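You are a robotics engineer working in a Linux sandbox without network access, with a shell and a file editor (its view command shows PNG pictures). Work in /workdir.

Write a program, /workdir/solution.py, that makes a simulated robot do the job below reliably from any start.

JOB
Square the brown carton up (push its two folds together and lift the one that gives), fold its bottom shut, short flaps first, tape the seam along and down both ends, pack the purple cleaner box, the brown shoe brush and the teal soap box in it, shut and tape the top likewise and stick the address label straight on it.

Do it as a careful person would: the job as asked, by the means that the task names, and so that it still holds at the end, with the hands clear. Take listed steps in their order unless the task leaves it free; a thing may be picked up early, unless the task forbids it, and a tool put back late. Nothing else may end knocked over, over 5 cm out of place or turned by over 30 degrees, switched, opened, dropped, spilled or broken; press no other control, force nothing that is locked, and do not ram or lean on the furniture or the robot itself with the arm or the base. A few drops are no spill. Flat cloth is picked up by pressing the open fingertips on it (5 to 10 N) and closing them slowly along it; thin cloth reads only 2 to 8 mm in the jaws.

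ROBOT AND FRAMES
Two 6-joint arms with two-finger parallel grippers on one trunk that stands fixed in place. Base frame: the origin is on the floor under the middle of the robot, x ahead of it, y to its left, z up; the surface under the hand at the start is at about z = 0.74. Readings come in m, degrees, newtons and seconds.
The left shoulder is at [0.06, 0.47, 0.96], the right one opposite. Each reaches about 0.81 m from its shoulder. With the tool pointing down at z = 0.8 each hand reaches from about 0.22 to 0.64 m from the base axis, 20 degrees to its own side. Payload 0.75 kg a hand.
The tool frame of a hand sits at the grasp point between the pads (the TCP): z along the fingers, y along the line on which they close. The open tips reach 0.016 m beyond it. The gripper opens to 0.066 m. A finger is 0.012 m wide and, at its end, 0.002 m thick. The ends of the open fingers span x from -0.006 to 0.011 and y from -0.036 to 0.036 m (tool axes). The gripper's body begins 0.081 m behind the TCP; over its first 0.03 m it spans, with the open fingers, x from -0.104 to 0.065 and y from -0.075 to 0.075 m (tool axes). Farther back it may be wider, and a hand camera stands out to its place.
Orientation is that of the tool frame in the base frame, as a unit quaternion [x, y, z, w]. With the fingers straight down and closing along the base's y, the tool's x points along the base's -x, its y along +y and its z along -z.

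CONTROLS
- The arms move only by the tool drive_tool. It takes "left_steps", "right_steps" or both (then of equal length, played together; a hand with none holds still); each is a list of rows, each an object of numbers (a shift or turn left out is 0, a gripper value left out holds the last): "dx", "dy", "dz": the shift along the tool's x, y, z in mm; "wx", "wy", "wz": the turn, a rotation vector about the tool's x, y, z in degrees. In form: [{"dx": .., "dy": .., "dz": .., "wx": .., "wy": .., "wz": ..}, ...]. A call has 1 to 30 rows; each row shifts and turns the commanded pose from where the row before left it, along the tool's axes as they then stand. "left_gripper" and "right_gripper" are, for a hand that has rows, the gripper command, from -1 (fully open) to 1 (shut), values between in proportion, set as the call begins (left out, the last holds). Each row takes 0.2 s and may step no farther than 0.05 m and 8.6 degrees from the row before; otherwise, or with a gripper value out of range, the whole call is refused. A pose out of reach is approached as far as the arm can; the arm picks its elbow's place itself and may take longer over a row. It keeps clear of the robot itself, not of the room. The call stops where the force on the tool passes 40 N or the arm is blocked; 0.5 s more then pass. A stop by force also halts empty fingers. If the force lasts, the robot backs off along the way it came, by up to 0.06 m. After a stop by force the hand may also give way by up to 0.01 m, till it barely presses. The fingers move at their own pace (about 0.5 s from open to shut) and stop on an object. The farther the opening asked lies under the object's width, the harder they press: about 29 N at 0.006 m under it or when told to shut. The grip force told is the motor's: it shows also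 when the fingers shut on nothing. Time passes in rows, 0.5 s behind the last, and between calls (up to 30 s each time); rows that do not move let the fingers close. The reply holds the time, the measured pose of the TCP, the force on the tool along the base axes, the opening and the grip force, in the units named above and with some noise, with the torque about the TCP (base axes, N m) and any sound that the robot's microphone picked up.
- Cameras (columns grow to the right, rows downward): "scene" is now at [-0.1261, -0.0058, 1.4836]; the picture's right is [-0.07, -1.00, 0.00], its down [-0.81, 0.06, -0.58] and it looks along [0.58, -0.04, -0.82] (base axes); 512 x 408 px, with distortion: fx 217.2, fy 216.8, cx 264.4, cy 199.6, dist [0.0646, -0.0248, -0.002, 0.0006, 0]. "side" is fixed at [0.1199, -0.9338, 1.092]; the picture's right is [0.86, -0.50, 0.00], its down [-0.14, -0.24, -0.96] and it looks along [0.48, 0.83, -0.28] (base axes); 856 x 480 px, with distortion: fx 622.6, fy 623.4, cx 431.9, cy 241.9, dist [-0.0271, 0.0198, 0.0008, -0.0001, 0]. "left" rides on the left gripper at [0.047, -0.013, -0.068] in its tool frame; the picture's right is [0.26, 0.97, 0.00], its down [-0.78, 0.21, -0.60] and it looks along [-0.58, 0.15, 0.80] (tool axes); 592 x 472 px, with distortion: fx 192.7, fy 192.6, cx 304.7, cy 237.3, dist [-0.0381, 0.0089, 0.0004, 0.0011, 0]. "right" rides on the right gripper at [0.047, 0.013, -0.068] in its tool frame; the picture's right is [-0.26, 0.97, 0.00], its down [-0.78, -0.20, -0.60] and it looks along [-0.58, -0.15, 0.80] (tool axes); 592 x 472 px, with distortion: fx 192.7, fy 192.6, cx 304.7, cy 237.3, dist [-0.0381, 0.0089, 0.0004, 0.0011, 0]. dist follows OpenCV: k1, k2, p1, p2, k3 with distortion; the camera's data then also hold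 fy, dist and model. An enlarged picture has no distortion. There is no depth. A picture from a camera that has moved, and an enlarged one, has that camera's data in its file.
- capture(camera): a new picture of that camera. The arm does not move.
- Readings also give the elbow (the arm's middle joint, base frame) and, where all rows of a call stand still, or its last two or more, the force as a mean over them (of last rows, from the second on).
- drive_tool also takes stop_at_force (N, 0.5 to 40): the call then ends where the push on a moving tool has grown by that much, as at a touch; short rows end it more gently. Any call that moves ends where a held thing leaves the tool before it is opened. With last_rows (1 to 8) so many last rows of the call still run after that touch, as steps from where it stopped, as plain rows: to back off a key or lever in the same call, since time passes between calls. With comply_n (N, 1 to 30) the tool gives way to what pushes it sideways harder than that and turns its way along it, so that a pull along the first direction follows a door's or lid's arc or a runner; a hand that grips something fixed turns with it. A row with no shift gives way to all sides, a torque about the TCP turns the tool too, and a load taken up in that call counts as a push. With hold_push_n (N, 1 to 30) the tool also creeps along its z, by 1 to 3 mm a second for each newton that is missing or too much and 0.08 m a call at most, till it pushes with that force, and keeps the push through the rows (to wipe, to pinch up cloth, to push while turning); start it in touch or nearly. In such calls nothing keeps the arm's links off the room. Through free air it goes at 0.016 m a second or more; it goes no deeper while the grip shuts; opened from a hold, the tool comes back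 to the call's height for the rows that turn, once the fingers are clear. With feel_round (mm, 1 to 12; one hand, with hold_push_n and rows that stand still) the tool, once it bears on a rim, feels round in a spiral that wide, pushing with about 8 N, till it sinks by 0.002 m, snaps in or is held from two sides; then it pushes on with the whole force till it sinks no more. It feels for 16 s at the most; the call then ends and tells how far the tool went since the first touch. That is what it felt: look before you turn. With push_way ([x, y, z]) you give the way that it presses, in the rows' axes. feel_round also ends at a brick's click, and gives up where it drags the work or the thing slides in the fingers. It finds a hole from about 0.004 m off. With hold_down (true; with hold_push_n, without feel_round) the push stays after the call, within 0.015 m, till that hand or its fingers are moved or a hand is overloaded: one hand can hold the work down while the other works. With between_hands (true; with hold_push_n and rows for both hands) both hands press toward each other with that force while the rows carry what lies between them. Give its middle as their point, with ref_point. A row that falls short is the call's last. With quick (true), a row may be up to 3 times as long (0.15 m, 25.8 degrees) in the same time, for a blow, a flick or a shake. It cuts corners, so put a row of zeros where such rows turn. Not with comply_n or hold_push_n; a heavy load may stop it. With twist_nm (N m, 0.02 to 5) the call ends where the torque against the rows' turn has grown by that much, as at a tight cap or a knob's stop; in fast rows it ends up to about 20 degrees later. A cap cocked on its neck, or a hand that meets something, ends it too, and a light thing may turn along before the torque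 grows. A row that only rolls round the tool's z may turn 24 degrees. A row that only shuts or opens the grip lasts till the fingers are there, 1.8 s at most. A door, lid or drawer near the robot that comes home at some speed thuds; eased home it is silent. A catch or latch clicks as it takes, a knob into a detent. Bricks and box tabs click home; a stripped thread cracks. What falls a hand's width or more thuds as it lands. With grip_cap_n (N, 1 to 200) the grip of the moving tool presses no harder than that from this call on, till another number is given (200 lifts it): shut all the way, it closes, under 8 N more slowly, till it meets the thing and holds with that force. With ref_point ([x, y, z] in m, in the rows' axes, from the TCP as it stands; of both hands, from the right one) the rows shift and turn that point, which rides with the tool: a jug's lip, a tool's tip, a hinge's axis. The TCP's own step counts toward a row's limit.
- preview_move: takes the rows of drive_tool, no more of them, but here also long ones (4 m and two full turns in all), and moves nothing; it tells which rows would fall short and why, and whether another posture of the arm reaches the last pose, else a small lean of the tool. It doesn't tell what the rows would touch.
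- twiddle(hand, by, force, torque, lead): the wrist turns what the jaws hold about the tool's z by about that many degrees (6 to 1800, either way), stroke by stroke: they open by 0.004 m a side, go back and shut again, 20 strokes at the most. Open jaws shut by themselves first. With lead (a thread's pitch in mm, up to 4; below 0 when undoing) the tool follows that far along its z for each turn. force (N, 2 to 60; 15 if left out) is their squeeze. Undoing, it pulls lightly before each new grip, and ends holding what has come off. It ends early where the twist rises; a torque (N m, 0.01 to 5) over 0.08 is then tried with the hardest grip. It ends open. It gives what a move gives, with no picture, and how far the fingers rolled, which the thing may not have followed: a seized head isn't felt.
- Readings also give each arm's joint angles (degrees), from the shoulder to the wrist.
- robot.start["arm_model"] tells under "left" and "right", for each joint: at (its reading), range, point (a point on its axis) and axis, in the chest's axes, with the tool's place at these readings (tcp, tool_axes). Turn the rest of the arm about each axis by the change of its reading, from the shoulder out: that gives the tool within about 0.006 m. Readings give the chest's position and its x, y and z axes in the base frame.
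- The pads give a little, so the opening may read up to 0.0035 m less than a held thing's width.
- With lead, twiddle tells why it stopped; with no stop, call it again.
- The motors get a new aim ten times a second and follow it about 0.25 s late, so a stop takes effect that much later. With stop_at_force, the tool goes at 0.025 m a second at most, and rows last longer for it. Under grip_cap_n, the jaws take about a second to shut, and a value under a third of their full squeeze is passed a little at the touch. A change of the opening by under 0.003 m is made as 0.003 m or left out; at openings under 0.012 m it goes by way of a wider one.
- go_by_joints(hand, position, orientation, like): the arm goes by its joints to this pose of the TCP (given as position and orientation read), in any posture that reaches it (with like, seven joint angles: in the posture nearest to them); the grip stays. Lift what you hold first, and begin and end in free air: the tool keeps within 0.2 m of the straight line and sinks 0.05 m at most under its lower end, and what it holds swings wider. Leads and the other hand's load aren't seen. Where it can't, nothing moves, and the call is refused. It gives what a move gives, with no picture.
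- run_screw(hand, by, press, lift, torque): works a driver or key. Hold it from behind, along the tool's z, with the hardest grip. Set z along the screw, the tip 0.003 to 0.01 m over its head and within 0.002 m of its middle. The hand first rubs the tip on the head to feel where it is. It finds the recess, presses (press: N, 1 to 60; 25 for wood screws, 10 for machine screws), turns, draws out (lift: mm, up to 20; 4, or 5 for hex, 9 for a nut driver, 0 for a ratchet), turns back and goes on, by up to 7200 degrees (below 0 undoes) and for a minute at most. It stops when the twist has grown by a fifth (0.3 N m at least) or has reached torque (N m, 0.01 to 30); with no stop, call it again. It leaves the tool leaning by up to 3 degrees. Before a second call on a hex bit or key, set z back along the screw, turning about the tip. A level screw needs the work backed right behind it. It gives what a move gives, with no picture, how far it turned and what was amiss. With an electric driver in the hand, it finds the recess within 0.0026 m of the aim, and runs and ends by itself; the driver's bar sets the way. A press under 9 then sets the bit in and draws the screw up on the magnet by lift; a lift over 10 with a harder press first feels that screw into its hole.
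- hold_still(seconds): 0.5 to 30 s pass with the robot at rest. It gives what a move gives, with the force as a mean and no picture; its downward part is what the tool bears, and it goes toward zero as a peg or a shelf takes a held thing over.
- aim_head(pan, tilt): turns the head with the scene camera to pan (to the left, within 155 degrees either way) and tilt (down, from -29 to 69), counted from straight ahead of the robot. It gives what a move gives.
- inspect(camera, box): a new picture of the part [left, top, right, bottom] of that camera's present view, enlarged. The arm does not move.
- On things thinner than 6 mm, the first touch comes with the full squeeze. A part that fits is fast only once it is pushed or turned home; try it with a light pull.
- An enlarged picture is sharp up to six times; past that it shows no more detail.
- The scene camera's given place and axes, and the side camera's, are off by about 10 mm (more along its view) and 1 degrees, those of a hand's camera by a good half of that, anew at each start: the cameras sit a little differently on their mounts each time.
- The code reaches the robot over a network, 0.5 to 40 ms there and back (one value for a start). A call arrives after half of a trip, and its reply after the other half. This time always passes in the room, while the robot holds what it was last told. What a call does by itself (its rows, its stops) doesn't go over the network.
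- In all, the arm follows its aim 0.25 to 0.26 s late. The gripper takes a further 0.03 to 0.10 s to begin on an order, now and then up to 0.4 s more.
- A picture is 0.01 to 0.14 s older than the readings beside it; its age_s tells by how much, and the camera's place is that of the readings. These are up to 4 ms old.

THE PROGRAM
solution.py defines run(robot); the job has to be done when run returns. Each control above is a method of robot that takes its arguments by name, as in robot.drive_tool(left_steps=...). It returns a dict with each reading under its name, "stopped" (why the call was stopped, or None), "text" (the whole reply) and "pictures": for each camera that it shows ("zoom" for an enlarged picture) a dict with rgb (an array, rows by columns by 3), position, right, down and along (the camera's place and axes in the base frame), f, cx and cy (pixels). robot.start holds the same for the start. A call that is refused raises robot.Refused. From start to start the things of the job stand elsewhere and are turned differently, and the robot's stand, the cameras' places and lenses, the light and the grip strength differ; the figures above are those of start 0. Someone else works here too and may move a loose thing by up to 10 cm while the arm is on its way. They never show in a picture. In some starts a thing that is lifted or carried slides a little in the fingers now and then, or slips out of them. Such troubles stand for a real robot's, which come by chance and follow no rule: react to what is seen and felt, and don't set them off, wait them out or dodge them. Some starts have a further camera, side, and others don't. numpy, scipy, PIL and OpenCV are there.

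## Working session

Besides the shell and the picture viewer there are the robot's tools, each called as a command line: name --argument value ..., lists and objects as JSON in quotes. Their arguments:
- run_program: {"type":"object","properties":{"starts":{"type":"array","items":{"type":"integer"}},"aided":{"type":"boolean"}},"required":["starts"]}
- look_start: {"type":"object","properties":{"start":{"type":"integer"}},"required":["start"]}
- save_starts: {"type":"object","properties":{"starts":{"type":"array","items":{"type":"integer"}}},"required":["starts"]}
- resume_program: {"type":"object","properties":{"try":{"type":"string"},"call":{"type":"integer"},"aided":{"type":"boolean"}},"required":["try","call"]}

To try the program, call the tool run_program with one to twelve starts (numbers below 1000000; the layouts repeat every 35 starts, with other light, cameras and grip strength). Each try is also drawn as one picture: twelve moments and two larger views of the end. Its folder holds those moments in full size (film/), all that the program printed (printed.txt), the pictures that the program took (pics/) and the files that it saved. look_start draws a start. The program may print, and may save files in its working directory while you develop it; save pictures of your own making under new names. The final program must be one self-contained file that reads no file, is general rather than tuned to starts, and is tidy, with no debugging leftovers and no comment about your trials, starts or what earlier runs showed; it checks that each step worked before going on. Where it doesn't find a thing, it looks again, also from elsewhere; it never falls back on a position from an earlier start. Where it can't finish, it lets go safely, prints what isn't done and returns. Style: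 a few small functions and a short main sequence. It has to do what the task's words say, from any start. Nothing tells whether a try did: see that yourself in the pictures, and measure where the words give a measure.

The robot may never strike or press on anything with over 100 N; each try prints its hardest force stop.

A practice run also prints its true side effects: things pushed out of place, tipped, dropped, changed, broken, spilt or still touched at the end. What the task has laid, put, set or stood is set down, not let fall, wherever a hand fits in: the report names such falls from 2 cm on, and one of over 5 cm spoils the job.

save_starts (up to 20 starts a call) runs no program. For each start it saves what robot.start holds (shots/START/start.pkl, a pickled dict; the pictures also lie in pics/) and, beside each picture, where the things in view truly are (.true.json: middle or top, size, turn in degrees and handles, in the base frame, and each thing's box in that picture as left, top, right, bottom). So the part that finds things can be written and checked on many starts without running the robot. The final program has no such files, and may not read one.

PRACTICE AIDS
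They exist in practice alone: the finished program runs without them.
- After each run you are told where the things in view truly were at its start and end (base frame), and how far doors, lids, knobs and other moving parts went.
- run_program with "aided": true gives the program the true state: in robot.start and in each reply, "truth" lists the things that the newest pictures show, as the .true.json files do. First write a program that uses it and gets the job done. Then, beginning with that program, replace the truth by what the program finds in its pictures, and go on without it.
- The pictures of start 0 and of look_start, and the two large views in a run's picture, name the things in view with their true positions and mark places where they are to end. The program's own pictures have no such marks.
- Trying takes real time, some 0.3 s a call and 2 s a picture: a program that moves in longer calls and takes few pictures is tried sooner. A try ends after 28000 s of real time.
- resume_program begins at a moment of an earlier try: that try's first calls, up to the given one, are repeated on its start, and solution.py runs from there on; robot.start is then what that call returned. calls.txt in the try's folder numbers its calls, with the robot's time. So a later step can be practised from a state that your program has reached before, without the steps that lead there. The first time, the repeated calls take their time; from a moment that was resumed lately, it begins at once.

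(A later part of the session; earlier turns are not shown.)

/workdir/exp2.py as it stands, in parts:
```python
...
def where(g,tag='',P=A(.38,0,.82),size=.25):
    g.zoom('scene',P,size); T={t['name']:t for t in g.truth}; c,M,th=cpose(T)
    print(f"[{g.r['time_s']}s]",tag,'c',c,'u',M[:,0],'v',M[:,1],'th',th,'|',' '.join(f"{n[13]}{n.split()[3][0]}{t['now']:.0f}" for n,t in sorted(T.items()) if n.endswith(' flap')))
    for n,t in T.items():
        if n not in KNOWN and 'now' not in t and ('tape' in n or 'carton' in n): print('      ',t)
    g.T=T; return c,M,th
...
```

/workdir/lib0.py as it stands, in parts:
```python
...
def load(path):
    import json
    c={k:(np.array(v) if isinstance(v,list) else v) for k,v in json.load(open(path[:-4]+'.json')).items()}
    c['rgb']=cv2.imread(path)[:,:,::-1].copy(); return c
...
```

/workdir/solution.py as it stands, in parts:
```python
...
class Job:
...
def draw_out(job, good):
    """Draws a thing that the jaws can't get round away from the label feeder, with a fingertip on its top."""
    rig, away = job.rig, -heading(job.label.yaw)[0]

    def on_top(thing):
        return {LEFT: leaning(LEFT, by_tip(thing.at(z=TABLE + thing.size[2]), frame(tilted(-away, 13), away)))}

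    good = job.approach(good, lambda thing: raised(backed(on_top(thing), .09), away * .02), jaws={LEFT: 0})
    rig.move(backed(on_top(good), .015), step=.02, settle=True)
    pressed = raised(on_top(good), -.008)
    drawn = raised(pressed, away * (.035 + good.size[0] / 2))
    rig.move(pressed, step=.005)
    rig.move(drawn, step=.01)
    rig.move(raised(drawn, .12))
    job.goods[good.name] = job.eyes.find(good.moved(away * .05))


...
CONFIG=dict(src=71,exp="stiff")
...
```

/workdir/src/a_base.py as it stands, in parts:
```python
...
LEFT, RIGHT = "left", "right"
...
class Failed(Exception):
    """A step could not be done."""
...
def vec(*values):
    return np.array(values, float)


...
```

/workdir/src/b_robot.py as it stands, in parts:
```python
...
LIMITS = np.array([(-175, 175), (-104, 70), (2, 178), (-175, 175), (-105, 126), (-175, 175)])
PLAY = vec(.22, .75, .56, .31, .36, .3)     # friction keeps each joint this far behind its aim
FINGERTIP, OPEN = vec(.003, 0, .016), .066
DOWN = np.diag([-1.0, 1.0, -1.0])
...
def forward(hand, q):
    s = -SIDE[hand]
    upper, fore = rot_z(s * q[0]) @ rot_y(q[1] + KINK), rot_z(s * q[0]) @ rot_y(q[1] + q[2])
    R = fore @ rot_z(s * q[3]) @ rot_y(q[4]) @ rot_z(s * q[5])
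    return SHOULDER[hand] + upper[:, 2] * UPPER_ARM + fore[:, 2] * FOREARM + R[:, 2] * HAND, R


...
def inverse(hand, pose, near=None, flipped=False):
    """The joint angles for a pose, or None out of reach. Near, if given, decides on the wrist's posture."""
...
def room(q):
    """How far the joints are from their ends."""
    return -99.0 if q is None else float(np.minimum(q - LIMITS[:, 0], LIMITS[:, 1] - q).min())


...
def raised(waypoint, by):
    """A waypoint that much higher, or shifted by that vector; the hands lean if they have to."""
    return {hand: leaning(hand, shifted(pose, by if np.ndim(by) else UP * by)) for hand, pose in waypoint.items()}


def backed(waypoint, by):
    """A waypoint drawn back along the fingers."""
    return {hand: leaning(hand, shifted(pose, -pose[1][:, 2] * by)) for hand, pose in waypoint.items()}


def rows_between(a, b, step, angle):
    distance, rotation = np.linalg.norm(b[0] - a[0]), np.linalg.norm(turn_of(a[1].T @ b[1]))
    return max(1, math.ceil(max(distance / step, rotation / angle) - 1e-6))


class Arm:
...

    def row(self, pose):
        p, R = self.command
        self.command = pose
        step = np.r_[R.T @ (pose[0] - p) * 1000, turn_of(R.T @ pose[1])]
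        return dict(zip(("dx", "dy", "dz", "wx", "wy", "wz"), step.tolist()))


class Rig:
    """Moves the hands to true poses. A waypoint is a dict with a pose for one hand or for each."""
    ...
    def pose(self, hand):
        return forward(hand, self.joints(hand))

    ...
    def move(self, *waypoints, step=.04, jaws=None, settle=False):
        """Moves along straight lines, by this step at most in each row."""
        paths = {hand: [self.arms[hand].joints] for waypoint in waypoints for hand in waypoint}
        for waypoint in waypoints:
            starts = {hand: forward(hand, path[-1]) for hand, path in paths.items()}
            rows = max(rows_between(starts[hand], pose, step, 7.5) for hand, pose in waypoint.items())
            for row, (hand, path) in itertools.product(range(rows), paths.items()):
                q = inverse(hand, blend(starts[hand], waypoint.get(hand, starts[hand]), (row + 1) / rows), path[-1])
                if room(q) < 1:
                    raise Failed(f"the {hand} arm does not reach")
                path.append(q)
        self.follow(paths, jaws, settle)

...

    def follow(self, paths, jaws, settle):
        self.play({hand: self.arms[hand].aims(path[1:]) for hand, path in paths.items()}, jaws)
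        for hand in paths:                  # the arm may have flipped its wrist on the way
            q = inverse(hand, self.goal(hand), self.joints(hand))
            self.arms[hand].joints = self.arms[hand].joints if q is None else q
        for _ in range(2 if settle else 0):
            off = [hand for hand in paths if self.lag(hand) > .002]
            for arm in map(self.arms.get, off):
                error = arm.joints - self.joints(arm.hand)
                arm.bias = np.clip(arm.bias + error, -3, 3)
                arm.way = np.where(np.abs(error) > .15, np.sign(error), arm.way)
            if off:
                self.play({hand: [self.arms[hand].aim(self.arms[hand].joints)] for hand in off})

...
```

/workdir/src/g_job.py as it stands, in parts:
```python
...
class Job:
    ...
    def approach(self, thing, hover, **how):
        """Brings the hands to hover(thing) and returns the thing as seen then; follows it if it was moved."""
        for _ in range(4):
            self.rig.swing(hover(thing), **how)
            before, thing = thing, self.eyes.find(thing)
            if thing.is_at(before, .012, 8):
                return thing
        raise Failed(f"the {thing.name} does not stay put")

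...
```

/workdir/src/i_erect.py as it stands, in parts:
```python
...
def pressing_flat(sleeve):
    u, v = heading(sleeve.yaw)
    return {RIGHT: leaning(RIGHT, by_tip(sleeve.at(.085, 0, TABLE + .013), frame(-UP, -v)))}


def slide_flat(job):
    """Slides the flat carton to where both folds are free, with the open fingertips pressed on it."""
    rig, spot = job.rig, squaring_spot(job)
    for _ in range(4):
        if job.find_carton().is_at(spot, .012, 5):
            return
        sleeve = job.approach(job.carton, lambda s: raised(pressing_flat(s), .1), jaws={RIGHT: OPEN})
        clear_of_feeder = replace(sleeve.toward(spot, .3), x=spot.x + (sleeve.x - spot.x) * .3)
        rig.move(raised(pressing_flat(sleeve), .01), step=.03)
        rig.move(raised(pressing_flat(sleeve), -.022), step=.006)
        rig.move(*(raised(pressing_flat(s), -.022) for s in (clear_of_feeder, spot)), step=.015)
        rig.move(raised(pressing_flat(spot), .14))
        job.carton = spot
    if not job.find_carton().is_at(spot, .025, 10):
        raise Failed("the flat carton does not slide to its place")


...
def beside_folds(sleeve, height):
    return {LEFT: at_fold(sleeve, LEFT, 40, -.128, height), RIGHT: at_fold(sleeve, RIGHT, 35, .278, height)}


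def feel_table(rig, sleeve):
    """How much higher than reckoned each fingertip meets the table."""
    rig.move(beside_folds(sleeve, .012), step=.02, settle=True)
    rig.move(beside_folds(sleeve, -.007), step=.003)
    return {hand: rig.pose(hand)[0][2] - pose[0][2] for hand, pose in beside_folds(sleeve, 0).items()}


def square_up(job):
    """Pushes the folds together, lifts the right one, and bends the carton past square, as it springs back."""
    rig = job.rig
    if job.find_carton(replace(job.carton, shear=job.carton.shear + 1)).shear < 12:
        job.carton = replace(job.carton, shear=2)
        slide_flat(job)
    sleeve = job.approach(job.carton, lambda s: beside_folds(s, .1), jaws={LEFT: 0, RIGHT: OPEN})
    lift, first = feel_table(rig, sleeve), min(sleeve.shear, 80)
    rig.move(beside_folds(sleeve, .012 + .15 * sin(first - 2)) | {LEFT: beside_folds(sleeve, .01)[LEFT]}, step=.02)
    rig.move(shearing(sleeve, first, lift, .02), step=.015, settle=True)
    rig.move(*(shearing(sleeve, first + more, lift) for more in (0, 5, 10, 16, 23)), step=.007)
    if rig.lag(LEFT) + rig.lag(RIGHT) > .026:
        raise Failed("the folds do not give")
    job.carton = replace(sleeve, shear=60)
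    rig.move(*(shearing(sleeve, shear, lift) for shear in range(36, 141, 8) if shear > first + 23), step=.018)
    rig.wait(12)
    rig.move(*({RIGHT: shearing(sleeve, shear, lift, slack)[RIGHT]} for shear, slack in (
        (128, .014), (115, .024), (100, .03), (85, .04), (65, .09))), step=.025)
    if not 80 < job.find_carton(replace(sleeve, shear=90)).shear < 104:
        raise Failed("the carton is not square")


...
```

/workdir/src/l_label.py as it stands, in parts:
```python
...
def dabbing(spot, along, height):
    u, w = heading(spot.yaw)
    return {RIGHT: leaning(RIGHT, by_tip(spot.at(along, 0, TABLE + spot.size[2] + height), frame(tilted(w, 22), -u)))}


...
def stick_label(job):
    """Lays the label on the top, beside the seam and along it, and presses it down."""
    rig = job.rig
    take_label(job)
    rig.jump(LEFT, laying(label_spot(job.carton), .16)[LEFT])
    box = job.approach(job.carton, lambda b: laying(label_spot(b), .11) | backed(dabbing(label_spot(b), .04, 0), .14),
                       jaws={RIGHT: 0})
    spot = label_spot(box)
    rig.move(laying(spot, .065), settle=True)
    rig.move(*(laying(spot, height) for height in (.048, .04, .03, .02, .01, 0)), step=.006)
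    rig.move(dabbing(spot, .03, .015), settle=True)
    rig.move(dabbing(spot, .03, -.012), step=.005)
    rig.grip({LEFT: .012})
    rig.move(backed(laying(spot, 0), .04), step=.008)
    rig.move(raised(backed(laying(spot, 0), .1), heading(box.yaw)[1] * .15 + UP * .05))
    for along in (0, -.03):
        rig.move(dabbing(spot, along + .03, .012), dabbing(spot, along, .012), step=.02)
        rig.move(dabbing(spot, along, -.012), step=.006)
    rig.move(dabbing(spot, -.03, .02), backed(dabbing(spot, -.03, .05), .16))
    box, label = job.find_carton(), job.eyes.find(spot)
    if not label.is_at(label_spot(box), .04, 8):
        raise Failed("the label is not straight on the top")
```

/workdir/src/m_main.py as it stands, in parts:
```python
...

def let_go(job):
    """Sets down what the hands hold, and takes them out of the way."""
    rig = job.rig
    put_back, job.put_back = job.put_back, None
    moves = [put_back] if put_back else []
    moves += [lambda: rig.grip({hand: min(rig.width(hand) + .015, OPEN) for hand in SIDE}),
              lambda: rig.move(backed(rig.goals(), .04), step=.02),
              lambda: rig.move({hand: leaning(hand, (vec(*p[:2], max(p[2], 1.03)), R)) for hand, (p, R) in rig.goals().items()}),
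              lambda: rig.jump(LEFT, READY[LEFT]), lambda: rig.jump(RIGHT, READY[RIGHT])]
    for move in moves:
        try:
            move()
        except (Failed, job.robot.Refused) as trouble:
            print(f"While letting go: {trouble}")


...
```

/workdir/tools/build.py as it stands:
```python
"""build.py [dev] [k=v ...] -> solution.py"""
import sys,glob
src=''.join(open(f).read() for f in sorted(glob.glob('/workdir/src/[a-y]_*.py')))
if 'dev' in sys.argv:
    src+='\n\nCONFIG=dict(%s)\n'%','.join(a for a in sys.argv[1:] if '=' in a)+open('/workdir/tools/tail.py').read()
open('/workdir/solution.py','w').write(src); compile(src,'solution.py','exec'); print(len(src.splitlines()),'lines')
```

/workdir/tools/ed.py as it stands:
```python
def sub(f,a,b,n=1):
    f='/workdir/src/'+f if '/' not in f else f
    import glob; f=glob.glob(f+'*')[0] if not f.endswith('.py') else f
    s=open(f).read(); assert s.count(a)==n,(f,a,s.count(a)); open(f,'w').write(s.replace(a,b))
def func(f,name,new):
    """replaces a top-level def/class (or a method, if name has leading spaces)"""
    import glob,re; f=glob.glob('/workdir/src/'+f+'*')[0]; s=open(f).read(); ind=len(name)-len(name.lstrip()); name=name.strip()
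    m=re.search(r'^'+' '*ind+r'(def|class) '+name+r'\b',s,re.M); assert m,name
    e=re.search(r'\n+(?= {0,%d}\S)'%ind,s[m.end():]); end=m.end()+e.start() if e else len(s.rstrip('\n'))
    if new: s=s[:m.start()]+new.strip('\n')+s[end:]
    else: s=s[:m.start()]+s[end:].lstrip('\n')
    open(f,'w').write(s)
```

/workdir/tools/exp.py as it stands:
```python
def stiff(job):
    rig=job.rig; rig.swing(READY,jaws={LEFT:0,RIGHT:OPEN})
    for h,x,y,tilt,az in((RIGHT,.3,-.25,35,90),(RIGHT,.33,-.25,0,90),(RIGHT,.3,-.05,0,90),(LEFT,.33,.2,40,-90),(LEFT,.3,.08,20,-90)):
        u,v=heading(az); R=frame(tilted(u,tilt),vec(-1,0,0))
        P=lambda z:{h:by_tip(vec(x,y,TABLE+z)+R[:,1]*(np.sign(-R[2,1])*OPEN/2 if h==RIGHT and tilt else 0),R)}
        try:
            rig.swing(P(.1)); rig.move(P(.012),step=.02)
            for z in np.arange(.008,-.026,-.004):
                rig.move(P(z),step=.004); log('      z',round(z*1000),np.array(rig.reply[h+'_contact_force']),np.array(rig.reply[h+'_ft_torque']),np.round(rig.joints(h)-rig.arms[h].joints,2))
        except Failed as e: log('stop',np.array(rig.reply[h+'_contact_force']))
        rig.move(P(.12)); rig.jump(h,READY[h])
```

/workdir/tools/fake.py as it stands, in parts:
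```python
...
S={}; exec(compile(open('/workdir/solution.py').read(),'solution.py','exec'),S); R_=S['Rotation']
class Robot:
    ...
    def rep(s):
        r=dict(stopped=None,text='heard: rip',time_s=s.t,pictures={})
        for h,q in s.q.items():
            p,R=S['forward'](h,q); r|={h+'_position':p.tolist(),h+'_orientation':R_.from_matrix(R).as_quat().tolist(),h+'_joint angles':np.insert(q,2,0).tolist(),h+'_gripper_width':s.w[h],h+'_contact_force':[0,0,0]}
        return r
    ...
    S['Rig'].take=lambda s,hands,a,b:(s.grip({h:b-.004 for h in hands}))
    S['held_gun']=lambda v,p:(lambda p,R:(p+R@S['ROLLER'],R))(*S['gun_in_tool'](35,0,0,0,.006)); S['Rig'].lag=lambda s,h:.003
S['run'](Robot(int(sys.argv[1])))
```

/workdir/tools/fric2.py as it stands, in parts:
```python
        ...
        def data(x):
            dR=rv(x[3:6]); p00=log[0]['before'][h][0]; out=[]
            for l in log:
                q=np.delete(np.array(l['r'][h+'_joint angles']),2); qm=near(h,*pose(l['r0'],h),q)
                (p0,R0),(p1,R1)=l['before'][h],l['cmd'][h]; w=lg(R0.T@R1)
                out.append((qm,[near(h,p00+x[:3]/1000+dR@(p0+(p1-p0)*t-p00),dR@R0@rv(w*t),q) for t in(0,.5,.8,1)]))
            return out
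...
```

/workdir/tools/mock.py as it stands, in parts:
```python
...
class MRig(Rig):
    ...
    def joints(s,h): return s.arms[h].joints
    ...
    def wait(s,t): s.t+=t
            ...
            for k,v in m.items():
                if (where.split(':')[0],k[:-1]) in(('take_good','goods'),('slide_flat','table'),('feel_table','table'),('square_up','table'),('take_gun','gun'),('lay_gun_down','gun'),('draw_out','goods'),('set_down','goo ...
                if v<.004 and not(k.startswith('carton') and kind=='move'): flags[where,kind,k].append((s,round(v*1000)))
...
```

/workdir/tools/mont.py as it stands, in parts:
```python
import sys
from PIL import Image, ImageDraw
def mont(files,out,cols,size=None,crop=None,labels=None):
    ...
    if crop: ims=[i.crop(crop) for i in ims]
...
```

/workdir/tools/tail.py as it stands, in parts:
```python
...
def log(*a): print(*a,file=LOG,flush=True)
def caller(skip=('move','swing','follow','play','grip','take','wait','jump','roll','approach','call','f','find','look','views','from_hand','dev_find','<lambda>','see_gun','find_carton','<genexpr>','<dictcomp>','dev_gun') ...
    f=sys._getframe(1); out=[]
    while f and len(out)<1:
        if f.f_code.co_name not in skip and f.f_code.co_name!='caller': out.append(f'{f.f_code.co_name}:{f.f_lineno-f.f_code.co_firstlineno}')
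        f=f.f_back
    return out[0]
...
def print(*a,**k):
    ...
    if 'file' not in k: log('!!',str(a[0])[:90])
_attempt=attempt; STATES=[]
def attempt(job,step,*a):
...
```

```bash
cd /workdir; cat tools/dev.py; ls runs | tail -5; ls runs/071_start5 runs/072_start5; cat > tools/t10.py <<'E'
import pickle,glob,sys,numpy as np
np.set_printoptions(precision=2,suppress=True,linewidth=200)
def stream(f):
    with open(f,'rb') as h:
        while True:
            try: yield pickle.load(h)
            except EOFError: return
if __name__=='__main__':
  for f in glob.glob('/workdir/runs/072*/data.pkl'):
    for d in stream(f):
        n,who,h,name,rows,goal,way,bias,cmd,q,F,T,st=d
        if cmd is not None and not st and name=='drive_tool' and np.linalg.norm(F)<13: print(n,h[0],rows,way.astype(int),'cmd-q',cmd-q,'err',q-goal)
E
python tools/t10.py
```

```text
"""loads the parts of the program into one namespace"""
import glob,sys,pickle,json,numpy as np,cv2
np.set_printoptions(precision=3,suppress=True,linewidth=200)
sys.path.insert(0,'/workdir/tools')
for _f in sorted(glob.glob('/workdir/src/[a-y]_*.py')): exec(compile(open(_f).read(),_f,'exec'))
from mont import mont
from PIL import Image
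PAL=np.array([(90,130,200),(235,235,235),(20,20,20),(190,160,110),(255,140,0),(255,0,0),(160,0,200),(0,200,160),(110,50,20)],np.uint8)
def loadpic(path):
    c=json.load(open(path[:-4]+'.json')); c['rgb']=cv2.imread(path)[:,:,::-1].copy(); return c
def draw(view,*sets,kinds=False,k=1):
    im=cv2.resize(PAL[view.kind] if kinds else view.rgb,None,fx=k,fy=k,interpolation=cv2.INTER_NEAREST if kinds else cv2.INTER_CUBIC)
    for solids,col in zip(sets,((0,255,0),(255,255,0),(0,255,255))):
        for c in solids:
            px=np.round((np.clip(view.project(c),-4000,4000)*k+(k-1)/2)*16).astype(np.int32); cv2.polylines(im,[cv2.convexHull(px)],True,col,1,cv2.LINE_AA,4)
    return im
def show(ims,cols=3,labels=None,out='/workdir/view/m1.png'): mont([Image.fromarray(i) for i in ims],out,cols,labels=labels)
070_start22
070_start5
071_start22
071_start5
072_start5
runs/071_start5:
calls.txt
film
film.png
finds.pkl
log.txt
pics
printed.txt
solution.py
states.pkl

runs/072_start5:
calls.txt
data.pkl
film
film.png
log.txt
pics
printed.txt
solution.py
129 l 13 [ 1  1 -1 -1  1  1] cmd-q [ 0.45  0.13 -0.83 -0.11  0.13  0.48] err [-0.45  0.19 -0.67  0.06  0.42 -0.23]
129 r 13 [ 1  1 -1  1 -1  1] cmd-q [ 0.48  0.27 -0.88 -0.08 -0.34  0.63] err [-0.26  0.19 -0.    0.39 -0.02 -0.33]
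130 r 10 [ 1  1  1  1 -1 -1] cmd-q [ 0.28  0.01  0.12  0.48 -0.3  -0.14] err [-0.06  0.29  0.25 -0.17 -0.06 -0.16]
132 r 4 [ 1 -1 -1 -1  1  1] cmd-q [-0.52 -1.63 -1.2  -0.16  1.11  0.67] err [ 0.74 -0.11  0.43 -0.15 -0.75 -0.37]
134 r 7 [ 1  1 -1  0 -1  1] cmd-q [ 0.48 -0.11 -0.32 -0.09 -0.55  0.73] err [-0.26  0.27 -0.49  0.09  0.19 -0.43]
135 r 6 [ 1  1  1  0 -1  1] cmd-q [ 0.18  0.08  0.16 -0.09 -0.7   0.43] err [ 0.04  0.02  0.21  0.09  0.34 -0.13]
136 r 2 [ 1  1  1  0 -1  1] cmd-q [ 0.18 -0.18  0.18 -0.09 -0.46  0.43] err [ 0.04  0.27  0.2   0.09  0.1  -0.13]
137 r 2 [ 1  1  1  0 -1  1] cmd-q [ 0.18  0.07 -0.11 -0.19 -0.01  0.43] err [ 0.04  0.02  0.49  0.19 -0.35 -0.13]
141 r 4 [-1 -1 -1  1  1  1] cmd-q [ 0.04 -2.67 -0.51  0.12  0.57 -0.07] err [-0.26  0.59 -0.31  0.19 -0.21  0.37]
144 r 6 [ 1  1  1  0 -1  1] cmd-q [ 0.06 -0.22 -0.32  0.01  0.07  0.21] err [ 0.16  0.07  0.62 -0.01 -0.43  0.09]
145 r 2 [ 1  1  1  0 -1  1] cmd-q [ 0.06 -0.26 -0.4   0.01  0.09  0.01] err [ 0.16  0.11  0.71 -0.01 -0.45  0.29]
146 r 2 [ 1  1  1  0 -1  1] cmd-q [ 0.06 -0.09 -0.4   0.01  0.01  0.01] err [ 0.16 -0.06  0.7  -0.01 -0.37  0.29]
150 r 4 [-1 -1 -1  0  1  1] cmd-q [-0.18 -2.52 -1.79  0.01  1.43  0.01] err [-0.04 -0.2   0.94 -0.01 -1.07  0.29]
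152 l 11 [ 1  1  1  1 -1 -1] cmd-q [ 0.69  0.17  0.09  0.55 -0.99  0.31] err [-0.69 -0.02 -0.39  0.03  0.82 -0.66]
153 l 6 [ 1  1 -1  1 -1 -1] cmd-q [ 0.19  0.09 -0.56  1.05 -0.53 -0.73] err [-0.19 -0.01 -0.78 -0.48  0.36  0.38]
154 l 2 [ 1  1 -1  1 -1 -1] cmd-q [ 0.19  0.19 -0.58  1.   -0.55 -0.7 ] err [-0.19 -0.11 -0.76 -0.43  0.38  0.35]
155 l 2 [ 1  1 -1  1 -1 -1] cmd-q [ 0.19 -0.01 -0.62  0.94 -0.45 -0.74] err [-0.19  0.08 -0.72 -0.36  0.28  0.39]
156 l 2 [ 1  1 -1  1 -1 -1] cmd-q [ 0.19  0.09 -0.67  0.96 -0.45 -0.68] err [-0.19 -0.02 -0.67 -0.39  0.28  0.33]
157 l 2 [ 1  1 -1  1 -1 -1] cmd-q [ 0.19  0.1  -0.52  1.07 -0.43 -0.5 ] err [-0.19 -0.03 -0.8  -0.5   0.26  0.14]
161 l 5 [ 1 -1 -1 -1  1  1] cmd-q [ 0.61 -2.34 -0.71 -0.5   0.3   0.46] err [-0.39  0.36 -0.1   0.19  0.06 -0.16]
163 l 8 [ 1  1 -1  1 -1 -1] cmd-q [ 0.   -0.44 -0.61  0.24 -0.45 -0.04] err [ 0.22  0.46 -0.24  0.07  0.09 -0.26]
164 l 6 [ 1  1  1  1 -1 -1] cmd-q [-0.1  -0.16 -0.18 -0.41 -0.23  0.67] err [ 0.32  0.14  0.5   0.72 -0.13 -0.97]
165 l 2 [ 1  1  1  1 -1 -1] cmd-q [ 0.   -0.18 -0.2  -0.27 -0.33  0.37] err [ 0.22  0.15  0.52  0.58 -0.03 -0.67]
166 l 2 [ 1  1 -1  1 -1 -1] cmd-q [ 0.   -0.39 -0.44  0.39 -0.72 -0.25] err [ 0.22  0.36 -0.35 -0.08  0.36 -0.05]
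167 l 2 [ 1  1 -1  1 -1 -1] cmd-q [ 0.   -0.2  -0.38  0.57 -0.71 -0.39] err [ 0.22  0.17 -0.41 -0.26  0.35  0.09]
172 l 5 [ 0 -1 -1 -1  1  1] cmd-q [-0.12 -2.9  -0.39  0.16  0.51 -0.39] err [ 0.12  0.51 -0.48 -0.47 -0.15  0.69]
```

```bash
cd /workdir/tools
python - <<'E'
from ed import *
sub('b_','''PLAY = vec(.22, .75, .56, .31, .36, .3)     # friction keeps each joint this far behind its aim
''','''PLAY = vec(.22, .75, .42, .31, .36, .3)     # friction keeps each joint this far behind its aim
STIFFNESS = vec(250, 265, 227, 25, 37, 25)  # N m per radian
''')
sub('b_','''def rows_between(''','''def pushing(waypoint, newtons):
    """The waypoint at which the soft joints make the hands press down with this force."""
    def sunk(hand, pose):
        q = inverse(hand, pose)
        if q is None:
            return pose
        levers = np.degrees([pose[0][2] - forward(hand, q + nudge)[0][2] for nudge in np.eye(6)])
        return forward(hand, q + np.degrees(levers * newtons / STIFFNESS))

    return {hand: sunk(hand, pose) for hand, pose in waypoint.items()}


def rows_between(''')
sub('b_','''                error = arm.joints - self.joints(arm.hand)
                arm.bias = np.clip(arm.bias + error, -3, 3)
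                arm.way = np.where(np.abs(error) > .15, np.sign(error), arm.way)
''','''                arm.correct(arm.joints - self.joints(arm.hand))
''')
sub('b_','''    def row(self, pose):''','''    def correct(self, error):
        """Pushes on the joints that fell short, and turns gently back those that went too far."""
        back = (error * self.way <= 0) & (np.abs(error) > .15)
        self.bias = np.clip(self.bias + np.where(back, .3, 1) * error, -3, 3)
        self.way = np.where(back, .5 * np.sign(error), self.way)

    def row(self, pose):''')
sub('b_','''            if room(q) < 1:
                raise Failed(f"the {hand} arm does not reach")
        rows = max(max(''','''            if room(q) < 1:
                raise Failed(f"the {hand} arm does not reach")
            self.arms[hand].bias *= .5
        rows = max(max(''')
sub('b_','''    def follow(self''','''    def touch(self, waypoint):
        """Lowers the hands in small steps till they are held up; returns how far above these poses that is."""
        def heights():
            return {hand: self.pose(hand)[0][2] - pose[0][2] for hand, pose in waypoint.items()}

        self.move(raised(waypoint, .008), step=.015)
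        free = waypoint
        for height in np.arange(.004, -.021, -.004):
            before = heights()
            self.move(raised(free, height))
            now = heights()
            free = {hand: free[hand] for hand in free if now[hand] < max(before[hand] - .0015, height + .002)}
            if not free:
                return now
        raise Failed("the fingertips feel nothing")

    def follow(self''')
sub('i_','''        rig.move(raised(pressing_flat(sleeve), .01), step=.03)
        rig.move(raised(pressing_flat(sleeve), -.022), step=.006)
        rig.move(*(raised(pressing_flat(s), -.022) for s in (clear_of_feeder, spot)), step=.015)
''','''        rig.move(raised(pressing_flat(sleeve), .025))
        lift = rig.touch(pressing_flat(sleeve))[RIGHT]
        rig.move(*(pushing(raised(pressing_flat(s), lift), 10) for s in (sleeve, clear_of_feeder, spot)), step=.015)
''')
func('i_','feel_table','')
sub('i_','''    lift, first = feel_table(rig, sleeve), min(sleeve.shear, 80)
''','''    rig.move(beside_folds(sleeve, .025))
    lift, first = rig.touch(beside_folds(sleeve, 0)), min(sleeve.shear, 80)
''')
sub('h_','''    rig.move(backed(on_top(good), .015), step=.02, settle=True)
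    pressed = raised(on_top(good), -.008)
    drawn = raised(pressed, away * (.035 + good.size[0] / 2))
    rig.move(pressed, step=.005)
    rig.move(drawn, step=.01)
''','''    rig.move(backed(on_top(good), .02), step=.02, settle=True)
    pressed = raised(on_top(good), rig.touch(on_top(good))[LEFT])
    drawn = raised(pressed, away * (.035 + good.size[0] / 2))
    rig.move(pushing(pressed, 7), pushing(drawn, 7), step=.01)
''')
sub('l_','rig.move(dabbing(spot, .03, -.012), step=.005)','rig.move(pushing(dabbing(spot, .03, -.002), 8), step=.005)')
sub('l_','rig.move(dabbing(spot, along, -.012), step=.006)','rig.move(pushing(dabbing(spot, along, -.002), 8), step=.006)')
sub('m_','for _ in range(4):\n        try:','for _ in range(TRIES):\n        try:')
sub('m_','def let_go','TRIES = 4\n\n\ndef let_go')
sub('/workdir/tools/tail.py',"_attempt=attempt;","TRIES=CONFIG.get('tries',2); _attempt=attempt;")
sub('/workdir/tools/tail.py',"'take','wait',","'take','touch','wait',")
sub('/workdir/tools/tail.py',"r'the force on the tool passed its limit| ?\\(the readings.*'","r'the force on the tool passed its limit| ?\\(the readings.*|; the commanded.*'")
E
cat mock.py; python build.py dev snap=\"all\"; python fake.py 5 x | tail
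```

```text
from dev import *
import dev,inspect,collections
L=pickle.load(open('layouts.pkl','rb'))
def layout(s):
    o={k:(getattr(dev,v[0])(**v[1]) if isinstance(v,tuple) else v) for k,v in L[s].items()}
    if o['label'].x-.045-o['edge']<.235 or s in(5,7): o['edge']-=.05
    if s==5: o['gun']=Gun(.424,-.369,-7)
    if o['y0']<0 or s==21: o['y0']=min(.3,max(.1,o['gun'].y+.68))
    return o
def surf(solids):
    out=[]
    for c in solids:
        o,a,b,d=c[0],c[4]-c[0],c[2]-c[0],c[1]-c[0]
        g=cuboid(*[np.linspace(0,1,2+int(np.linalg.norm(e)/.012)) for e in(a,b,d)]); out.append(o+g@np.array([a,b,d]))
    return np.vstack(out)
def handpts(w): return np.vstack([cuboid((-.004,.009),(-w/2-.002,w/2+.002),(.016,)),cuboid((-.024,.028),(-w/2-.025,w/2+.025),(-.039,)),cuboid((-.03,0,.03),np.linspace(-.075,.075,5),(-.081,-.11)),cuboid((-.11,-.07,.062),(-.025,.025),(-.072,-.145)),cuboid((-.025,.025),(-.025,.025),(-.17,-.2,-.23))])
GUNP=np.vstack([np.vstack(np.linspace(HANDLE[:4],HANDLE[4:],8)),ROLL[::2],NOSE[::4],cuboid((.128,),(-.023,),(-.025,.025))])
class MRig(Rig):
    def __init__(s,o):
        s.o=o; s.heard=[]; s.t=0; s.w={LEFT:OPEN,RIGHT:OPEN}; s.log=[]; s.gun=None
        s.arms={h:Arm(h,{f'{h}_joint angles':np.insert(inverse(h,REST[h]),2,0)}) for h in SIDE}
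    def joints(s,h): return s.arms[h].joints
    def width(s,h): return s.w[h]
    def wait(s,t): s.t+=t
    def grip(s,w):
        s.t+=1.1; s.w.update(w)
        if RIGHT in w and w[RIGHT]>0: s.gun=None
    def take(s,hands,a,b):
        s.grip({h:(a+b)/2+.004*(b>.02) for h in hands})
        if a==.016: s.gun=gun_in_tool(SAG,0,.004,0,.006)
    def jump(s,h,p,flipped=False): s.arms[h].joints=inverse(h,p,flipped=flipped); s.arms[h].flipped=flipped; s.t+=3
    def follow(s,paths,jaws,settle):
        s.w.update(jaws or {}); n=max(map(len,paths.values())); s.t+=.2*n+.5+.7*settle; s.heard.append('rip'); job=s.job
        fr=[f for f in inspect.stack(0)[1:9]]; kind=fr[0].function; where=[f'{f.function}:{f.lineno}' for f in fr[1:] if f.function not in('approach','roll','swing','attempt','<module>','att')][:1]
        o=s.o; P={}
        if job.carton: P['carton']=surf(job.carton.solids())
        P['feeder']=o['label'].with_feeder() if 'label' not in where[0] else Thing(*o['label'].at(.038)[:2],o['label'].yaw,(.118,.12,.075)).points(); P['leaflet']=cuboid((0,),np.arange(-.45,.05,.02)+o['y0']-.2,np.arange(0,.27,.02)); P['leaflet']=P['leaflet']+vec(o['edge']+.44,0,TABLE)+np.outer(P['leaflet'][:,2],(.3,0,0))
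        if s.gun is None and job.gun: P['gun']=job.gun.points()
        if job.clutter is not None: P['clutter']=job.clutter
        if job.goods: P['goods']=np.vstack([g.points() for g in job.goods.values()])
        m=collections.defaultdict(lambda:9)
        for i in range(1,n):
            pose={h:forward(h,paths[h][i] if h in paths else s.arms[h].joints) for h in SIDE}; hp={h:handpts(s.w[h])@pose[h][1].T+pose[h][0] for h in SIDE}
            if s.gun: G=(GUNP@s.gun[1].T+s.gun[0])@pose[RIGHT][1].T+pose[RIGHT][0]
            for h in paths:
                for k,p in P.items(): m[k+h[0]]=min(m[k+h[0]],hand_clearance(pose[h],s.w[h],p))
                on=hp[h][hp[h][:,0]>o['edge']]
                if len(on): m['table'+h[0]]=min(m['table'+h[0]],on[:,2].min()-TABLE)
                x,_,z=pose[h][0]-pose[h][1][:,2]*.12; m['platform'+h[0]]=min(m['platform'+h[0]],math.hypot(max(x-.17,0),max(z-.83,0))-.075)
                m['limit'+h[0]]=min(m['limit'+h[0]],room(paths[h][i])/1000+.001)
                m['step'+h[0]]=min(m['step'+h[0]],.03-np.abs(paths[h][i]-paths[h][i-1]).max()/1000)
                if h==RIGHT and s.gun:
                    for k,p in P.items(): m[k+'G']=min(m[k+'G'],np.sqrt(((G[:,None]-p[None,::2])**2).sum(2).min())-.007)
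            m['hands']=min(m['hands'],min(hand_clearance(pose[LEFT],s.w[LEFT],hp[RIGHT]),hand_clearance(pose[RIGHT],s.w[RIGHT],hp[LEFT]))-.012)
            if s.gun: m['gunleft']=min(m['gunleft'],hand_clearance(pose[LEFT],s.w[LEFT],G))
        for h,p in paths.items(): s.arms[h].joints=p[-1]
        s.log.append((where[0],kind,n,dict(m),{h:p[-1] for h,p in paths.items()},s.t))
class MEyes:
    def find(s,g,reach=.3): return g
class MRobot:
    class Refused(Exception): pass
SAG=30
dev.see_gun=lambda job:(job.rig.gun[0]+job.rig.gun[1]@ROLLER,job.rig.gun[1])
dev.bare_places=lambda job:[]
def att(job,step,*a): return step(job,*a)
dev.attempt=att
def go(s):
    o=layout(s); job=Job.__new__(Job); job.robot=MRobot; job.rig=MRig(o); job.rig.job=job; job.eyes=MEyes(); job.put_back=None
    job.carton=job.gun=job.clutter=None; job.goods={}
    for p in SHOWN: job.rig.swing({h:shown_pose(h,*p) for h in SIDE})
    job.rig.swing(REST)
    job.edge=o['edge']; job.label=o['label']; job.gun=o['gun']; job.carton=o['card']; job.goods={g.name:o[g.name] for g in(CLEANER,BRUSH,SOAP)}
    job.clutter=np.vstack([cuboid(np.arange(.07,.33,.01)+job.edge,np.arange(.1,.36,.01)+o['y0'],(TABLE+.04,)),cuboid(np.arange(.2,.42,.01)+job.edge,np.arange(.55,.75,.01)+o['y0'],(TABLE+.04,))])
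    job.err=None; job.spots=[]; job.times=[]; job.parked=None
    for name,step,*a in STEPS[1:]:
        try: step(job,*a)
        except Failed as e:
            import traceback; job.err=f"{name}: {e} @ "+' '.join(f'{f.name}:{f.lineno}' for f in traceback.extract_tb(e.__traceback__)[1:-1]); break
        job.times.append(round(job.rig.t))
        if step in(turn_to_work,turn_over): job.spots.append((round(float(job.carton.y),2),job.carton.yaw))
        if step is clear_table: job.parked={k[:4]:(round(g.x,2),round(g.y,2),g.yaw) for k,g in job.goods.items()}
    return job
if __name__=='__main__':
    S=eval(sys.argv[1]) if len(sys.argv)>1 else range(35); flags=collections.defaultdict(list)
    if len(sys.argv)>3: SAG=float(sys.argv[3])
    import multiprocessing as mp
    def work(s):
        job=go(s); return (job.edge,job.label,job.gun,job.err,job.times,job.parked,job.rig.log,job.spots)
    for s,r in zip(S,mp.Pool(2).map(work,S)):
        job=Job.__new__(Job); job.rig=MEyes(); job.edge,job.label,job.gun,job.err,job.times,job.parked,job.rig.log,spots=r; print(s,job.edge,'sq %.2f'%squaring_spot(job).y,spots,job.err or job.times[-1],'drawn' if any('draw_out' in l[0] for l in job.rig.log) else '')
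        for where,kind,n,m,q,t in job.rig.log:
            if len(sys.argv)>2 and sys.argv[2] in where: print('   ',where,kind,n,*[np.round(x).astype(int) for x in q.values()],{k:round(v*1000) for k,v in m.items() if v<.012})
            for k,v in m.items():
                if (where.split(':')[0],k[:-1]) in(('take_good','goods'),('slide_flat','table'),('feel_table','table'),('square_up','table'),('take_gun','gun'),('lay_gun_down','gun'),('draw_out','goods'),('set_down','goods')) and kind=='move': continue
                if v<.004 and not(k.startswith('carton') and kind=='move'): flags[where,kind,k].append((s,round(v*1000)))
    if len(S)==1: print(job.times,job.parked)
    for k,v in flags.items(): print(*k,len(v),sorted(v,key=lambda x:x[1])[:3])
1859 lines
on.from_matrix(R).as_quat().tolist())
                                         ^^^^^^^^^^^^^^^^^^^^^^^^^^^^^^^^^^^^^^^^^^^^^^^^^^^^^^^
  File "solution.py", line 1786, in f
    for h in hands: a=rig.arms[h]; pickle.dump((s.n,who,h,name,n,a.joints-a.offset,a.way,a.bias,inverse(h,a.command,a.reading(r)),a.reading(r),r[h+'_contact_force'],r[h+'_ft_torque'],r['stopped']),DATA); DATA.flush()
                                                                                                                                                                     ~^^^^^^^^^^^^^^^^
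KeyError: 'left_ft_torque'
```

```bash
cd /workdir/tools; python - <<'E'
from ed import *
sub('/workdir/tools/fake.py',"h+'_contact_force':[0,0,0]}","h+'_contact_force':[0,0,0],h+'_ft_torque':[0,0,0]}")
sub('/workdir/tools/fake.py',"S['Rig'].lag=lambda s,h:.003","S['Rig'].lag=lambda s,h:.003; S['Rig'].touch=lambda s,w:(s.move(w),{h:0 for h in w})[1]")
sub('/workdir/tools/mock.py',"    def wait(s,t)","    def touch(s,w): s.move(w); s.t+=4; return {h:0 for h in w}\n    def wait(s,t)")
E
python fake.py 5 x | tail; tail -3 /tmp/fake/log.txt | cut -c1-200
```

```text
seal_bottom: no tape on the seam and the near end
seal_bottom: no tape on the seam and the near end
Not done: shut and tape the bottom; turn it over; open the top; pack the cleaner box; pack
!! Not done: shut and tape the bottom; turn it over; open the top; pack the cleaner box; pack
END 536 271 -
```

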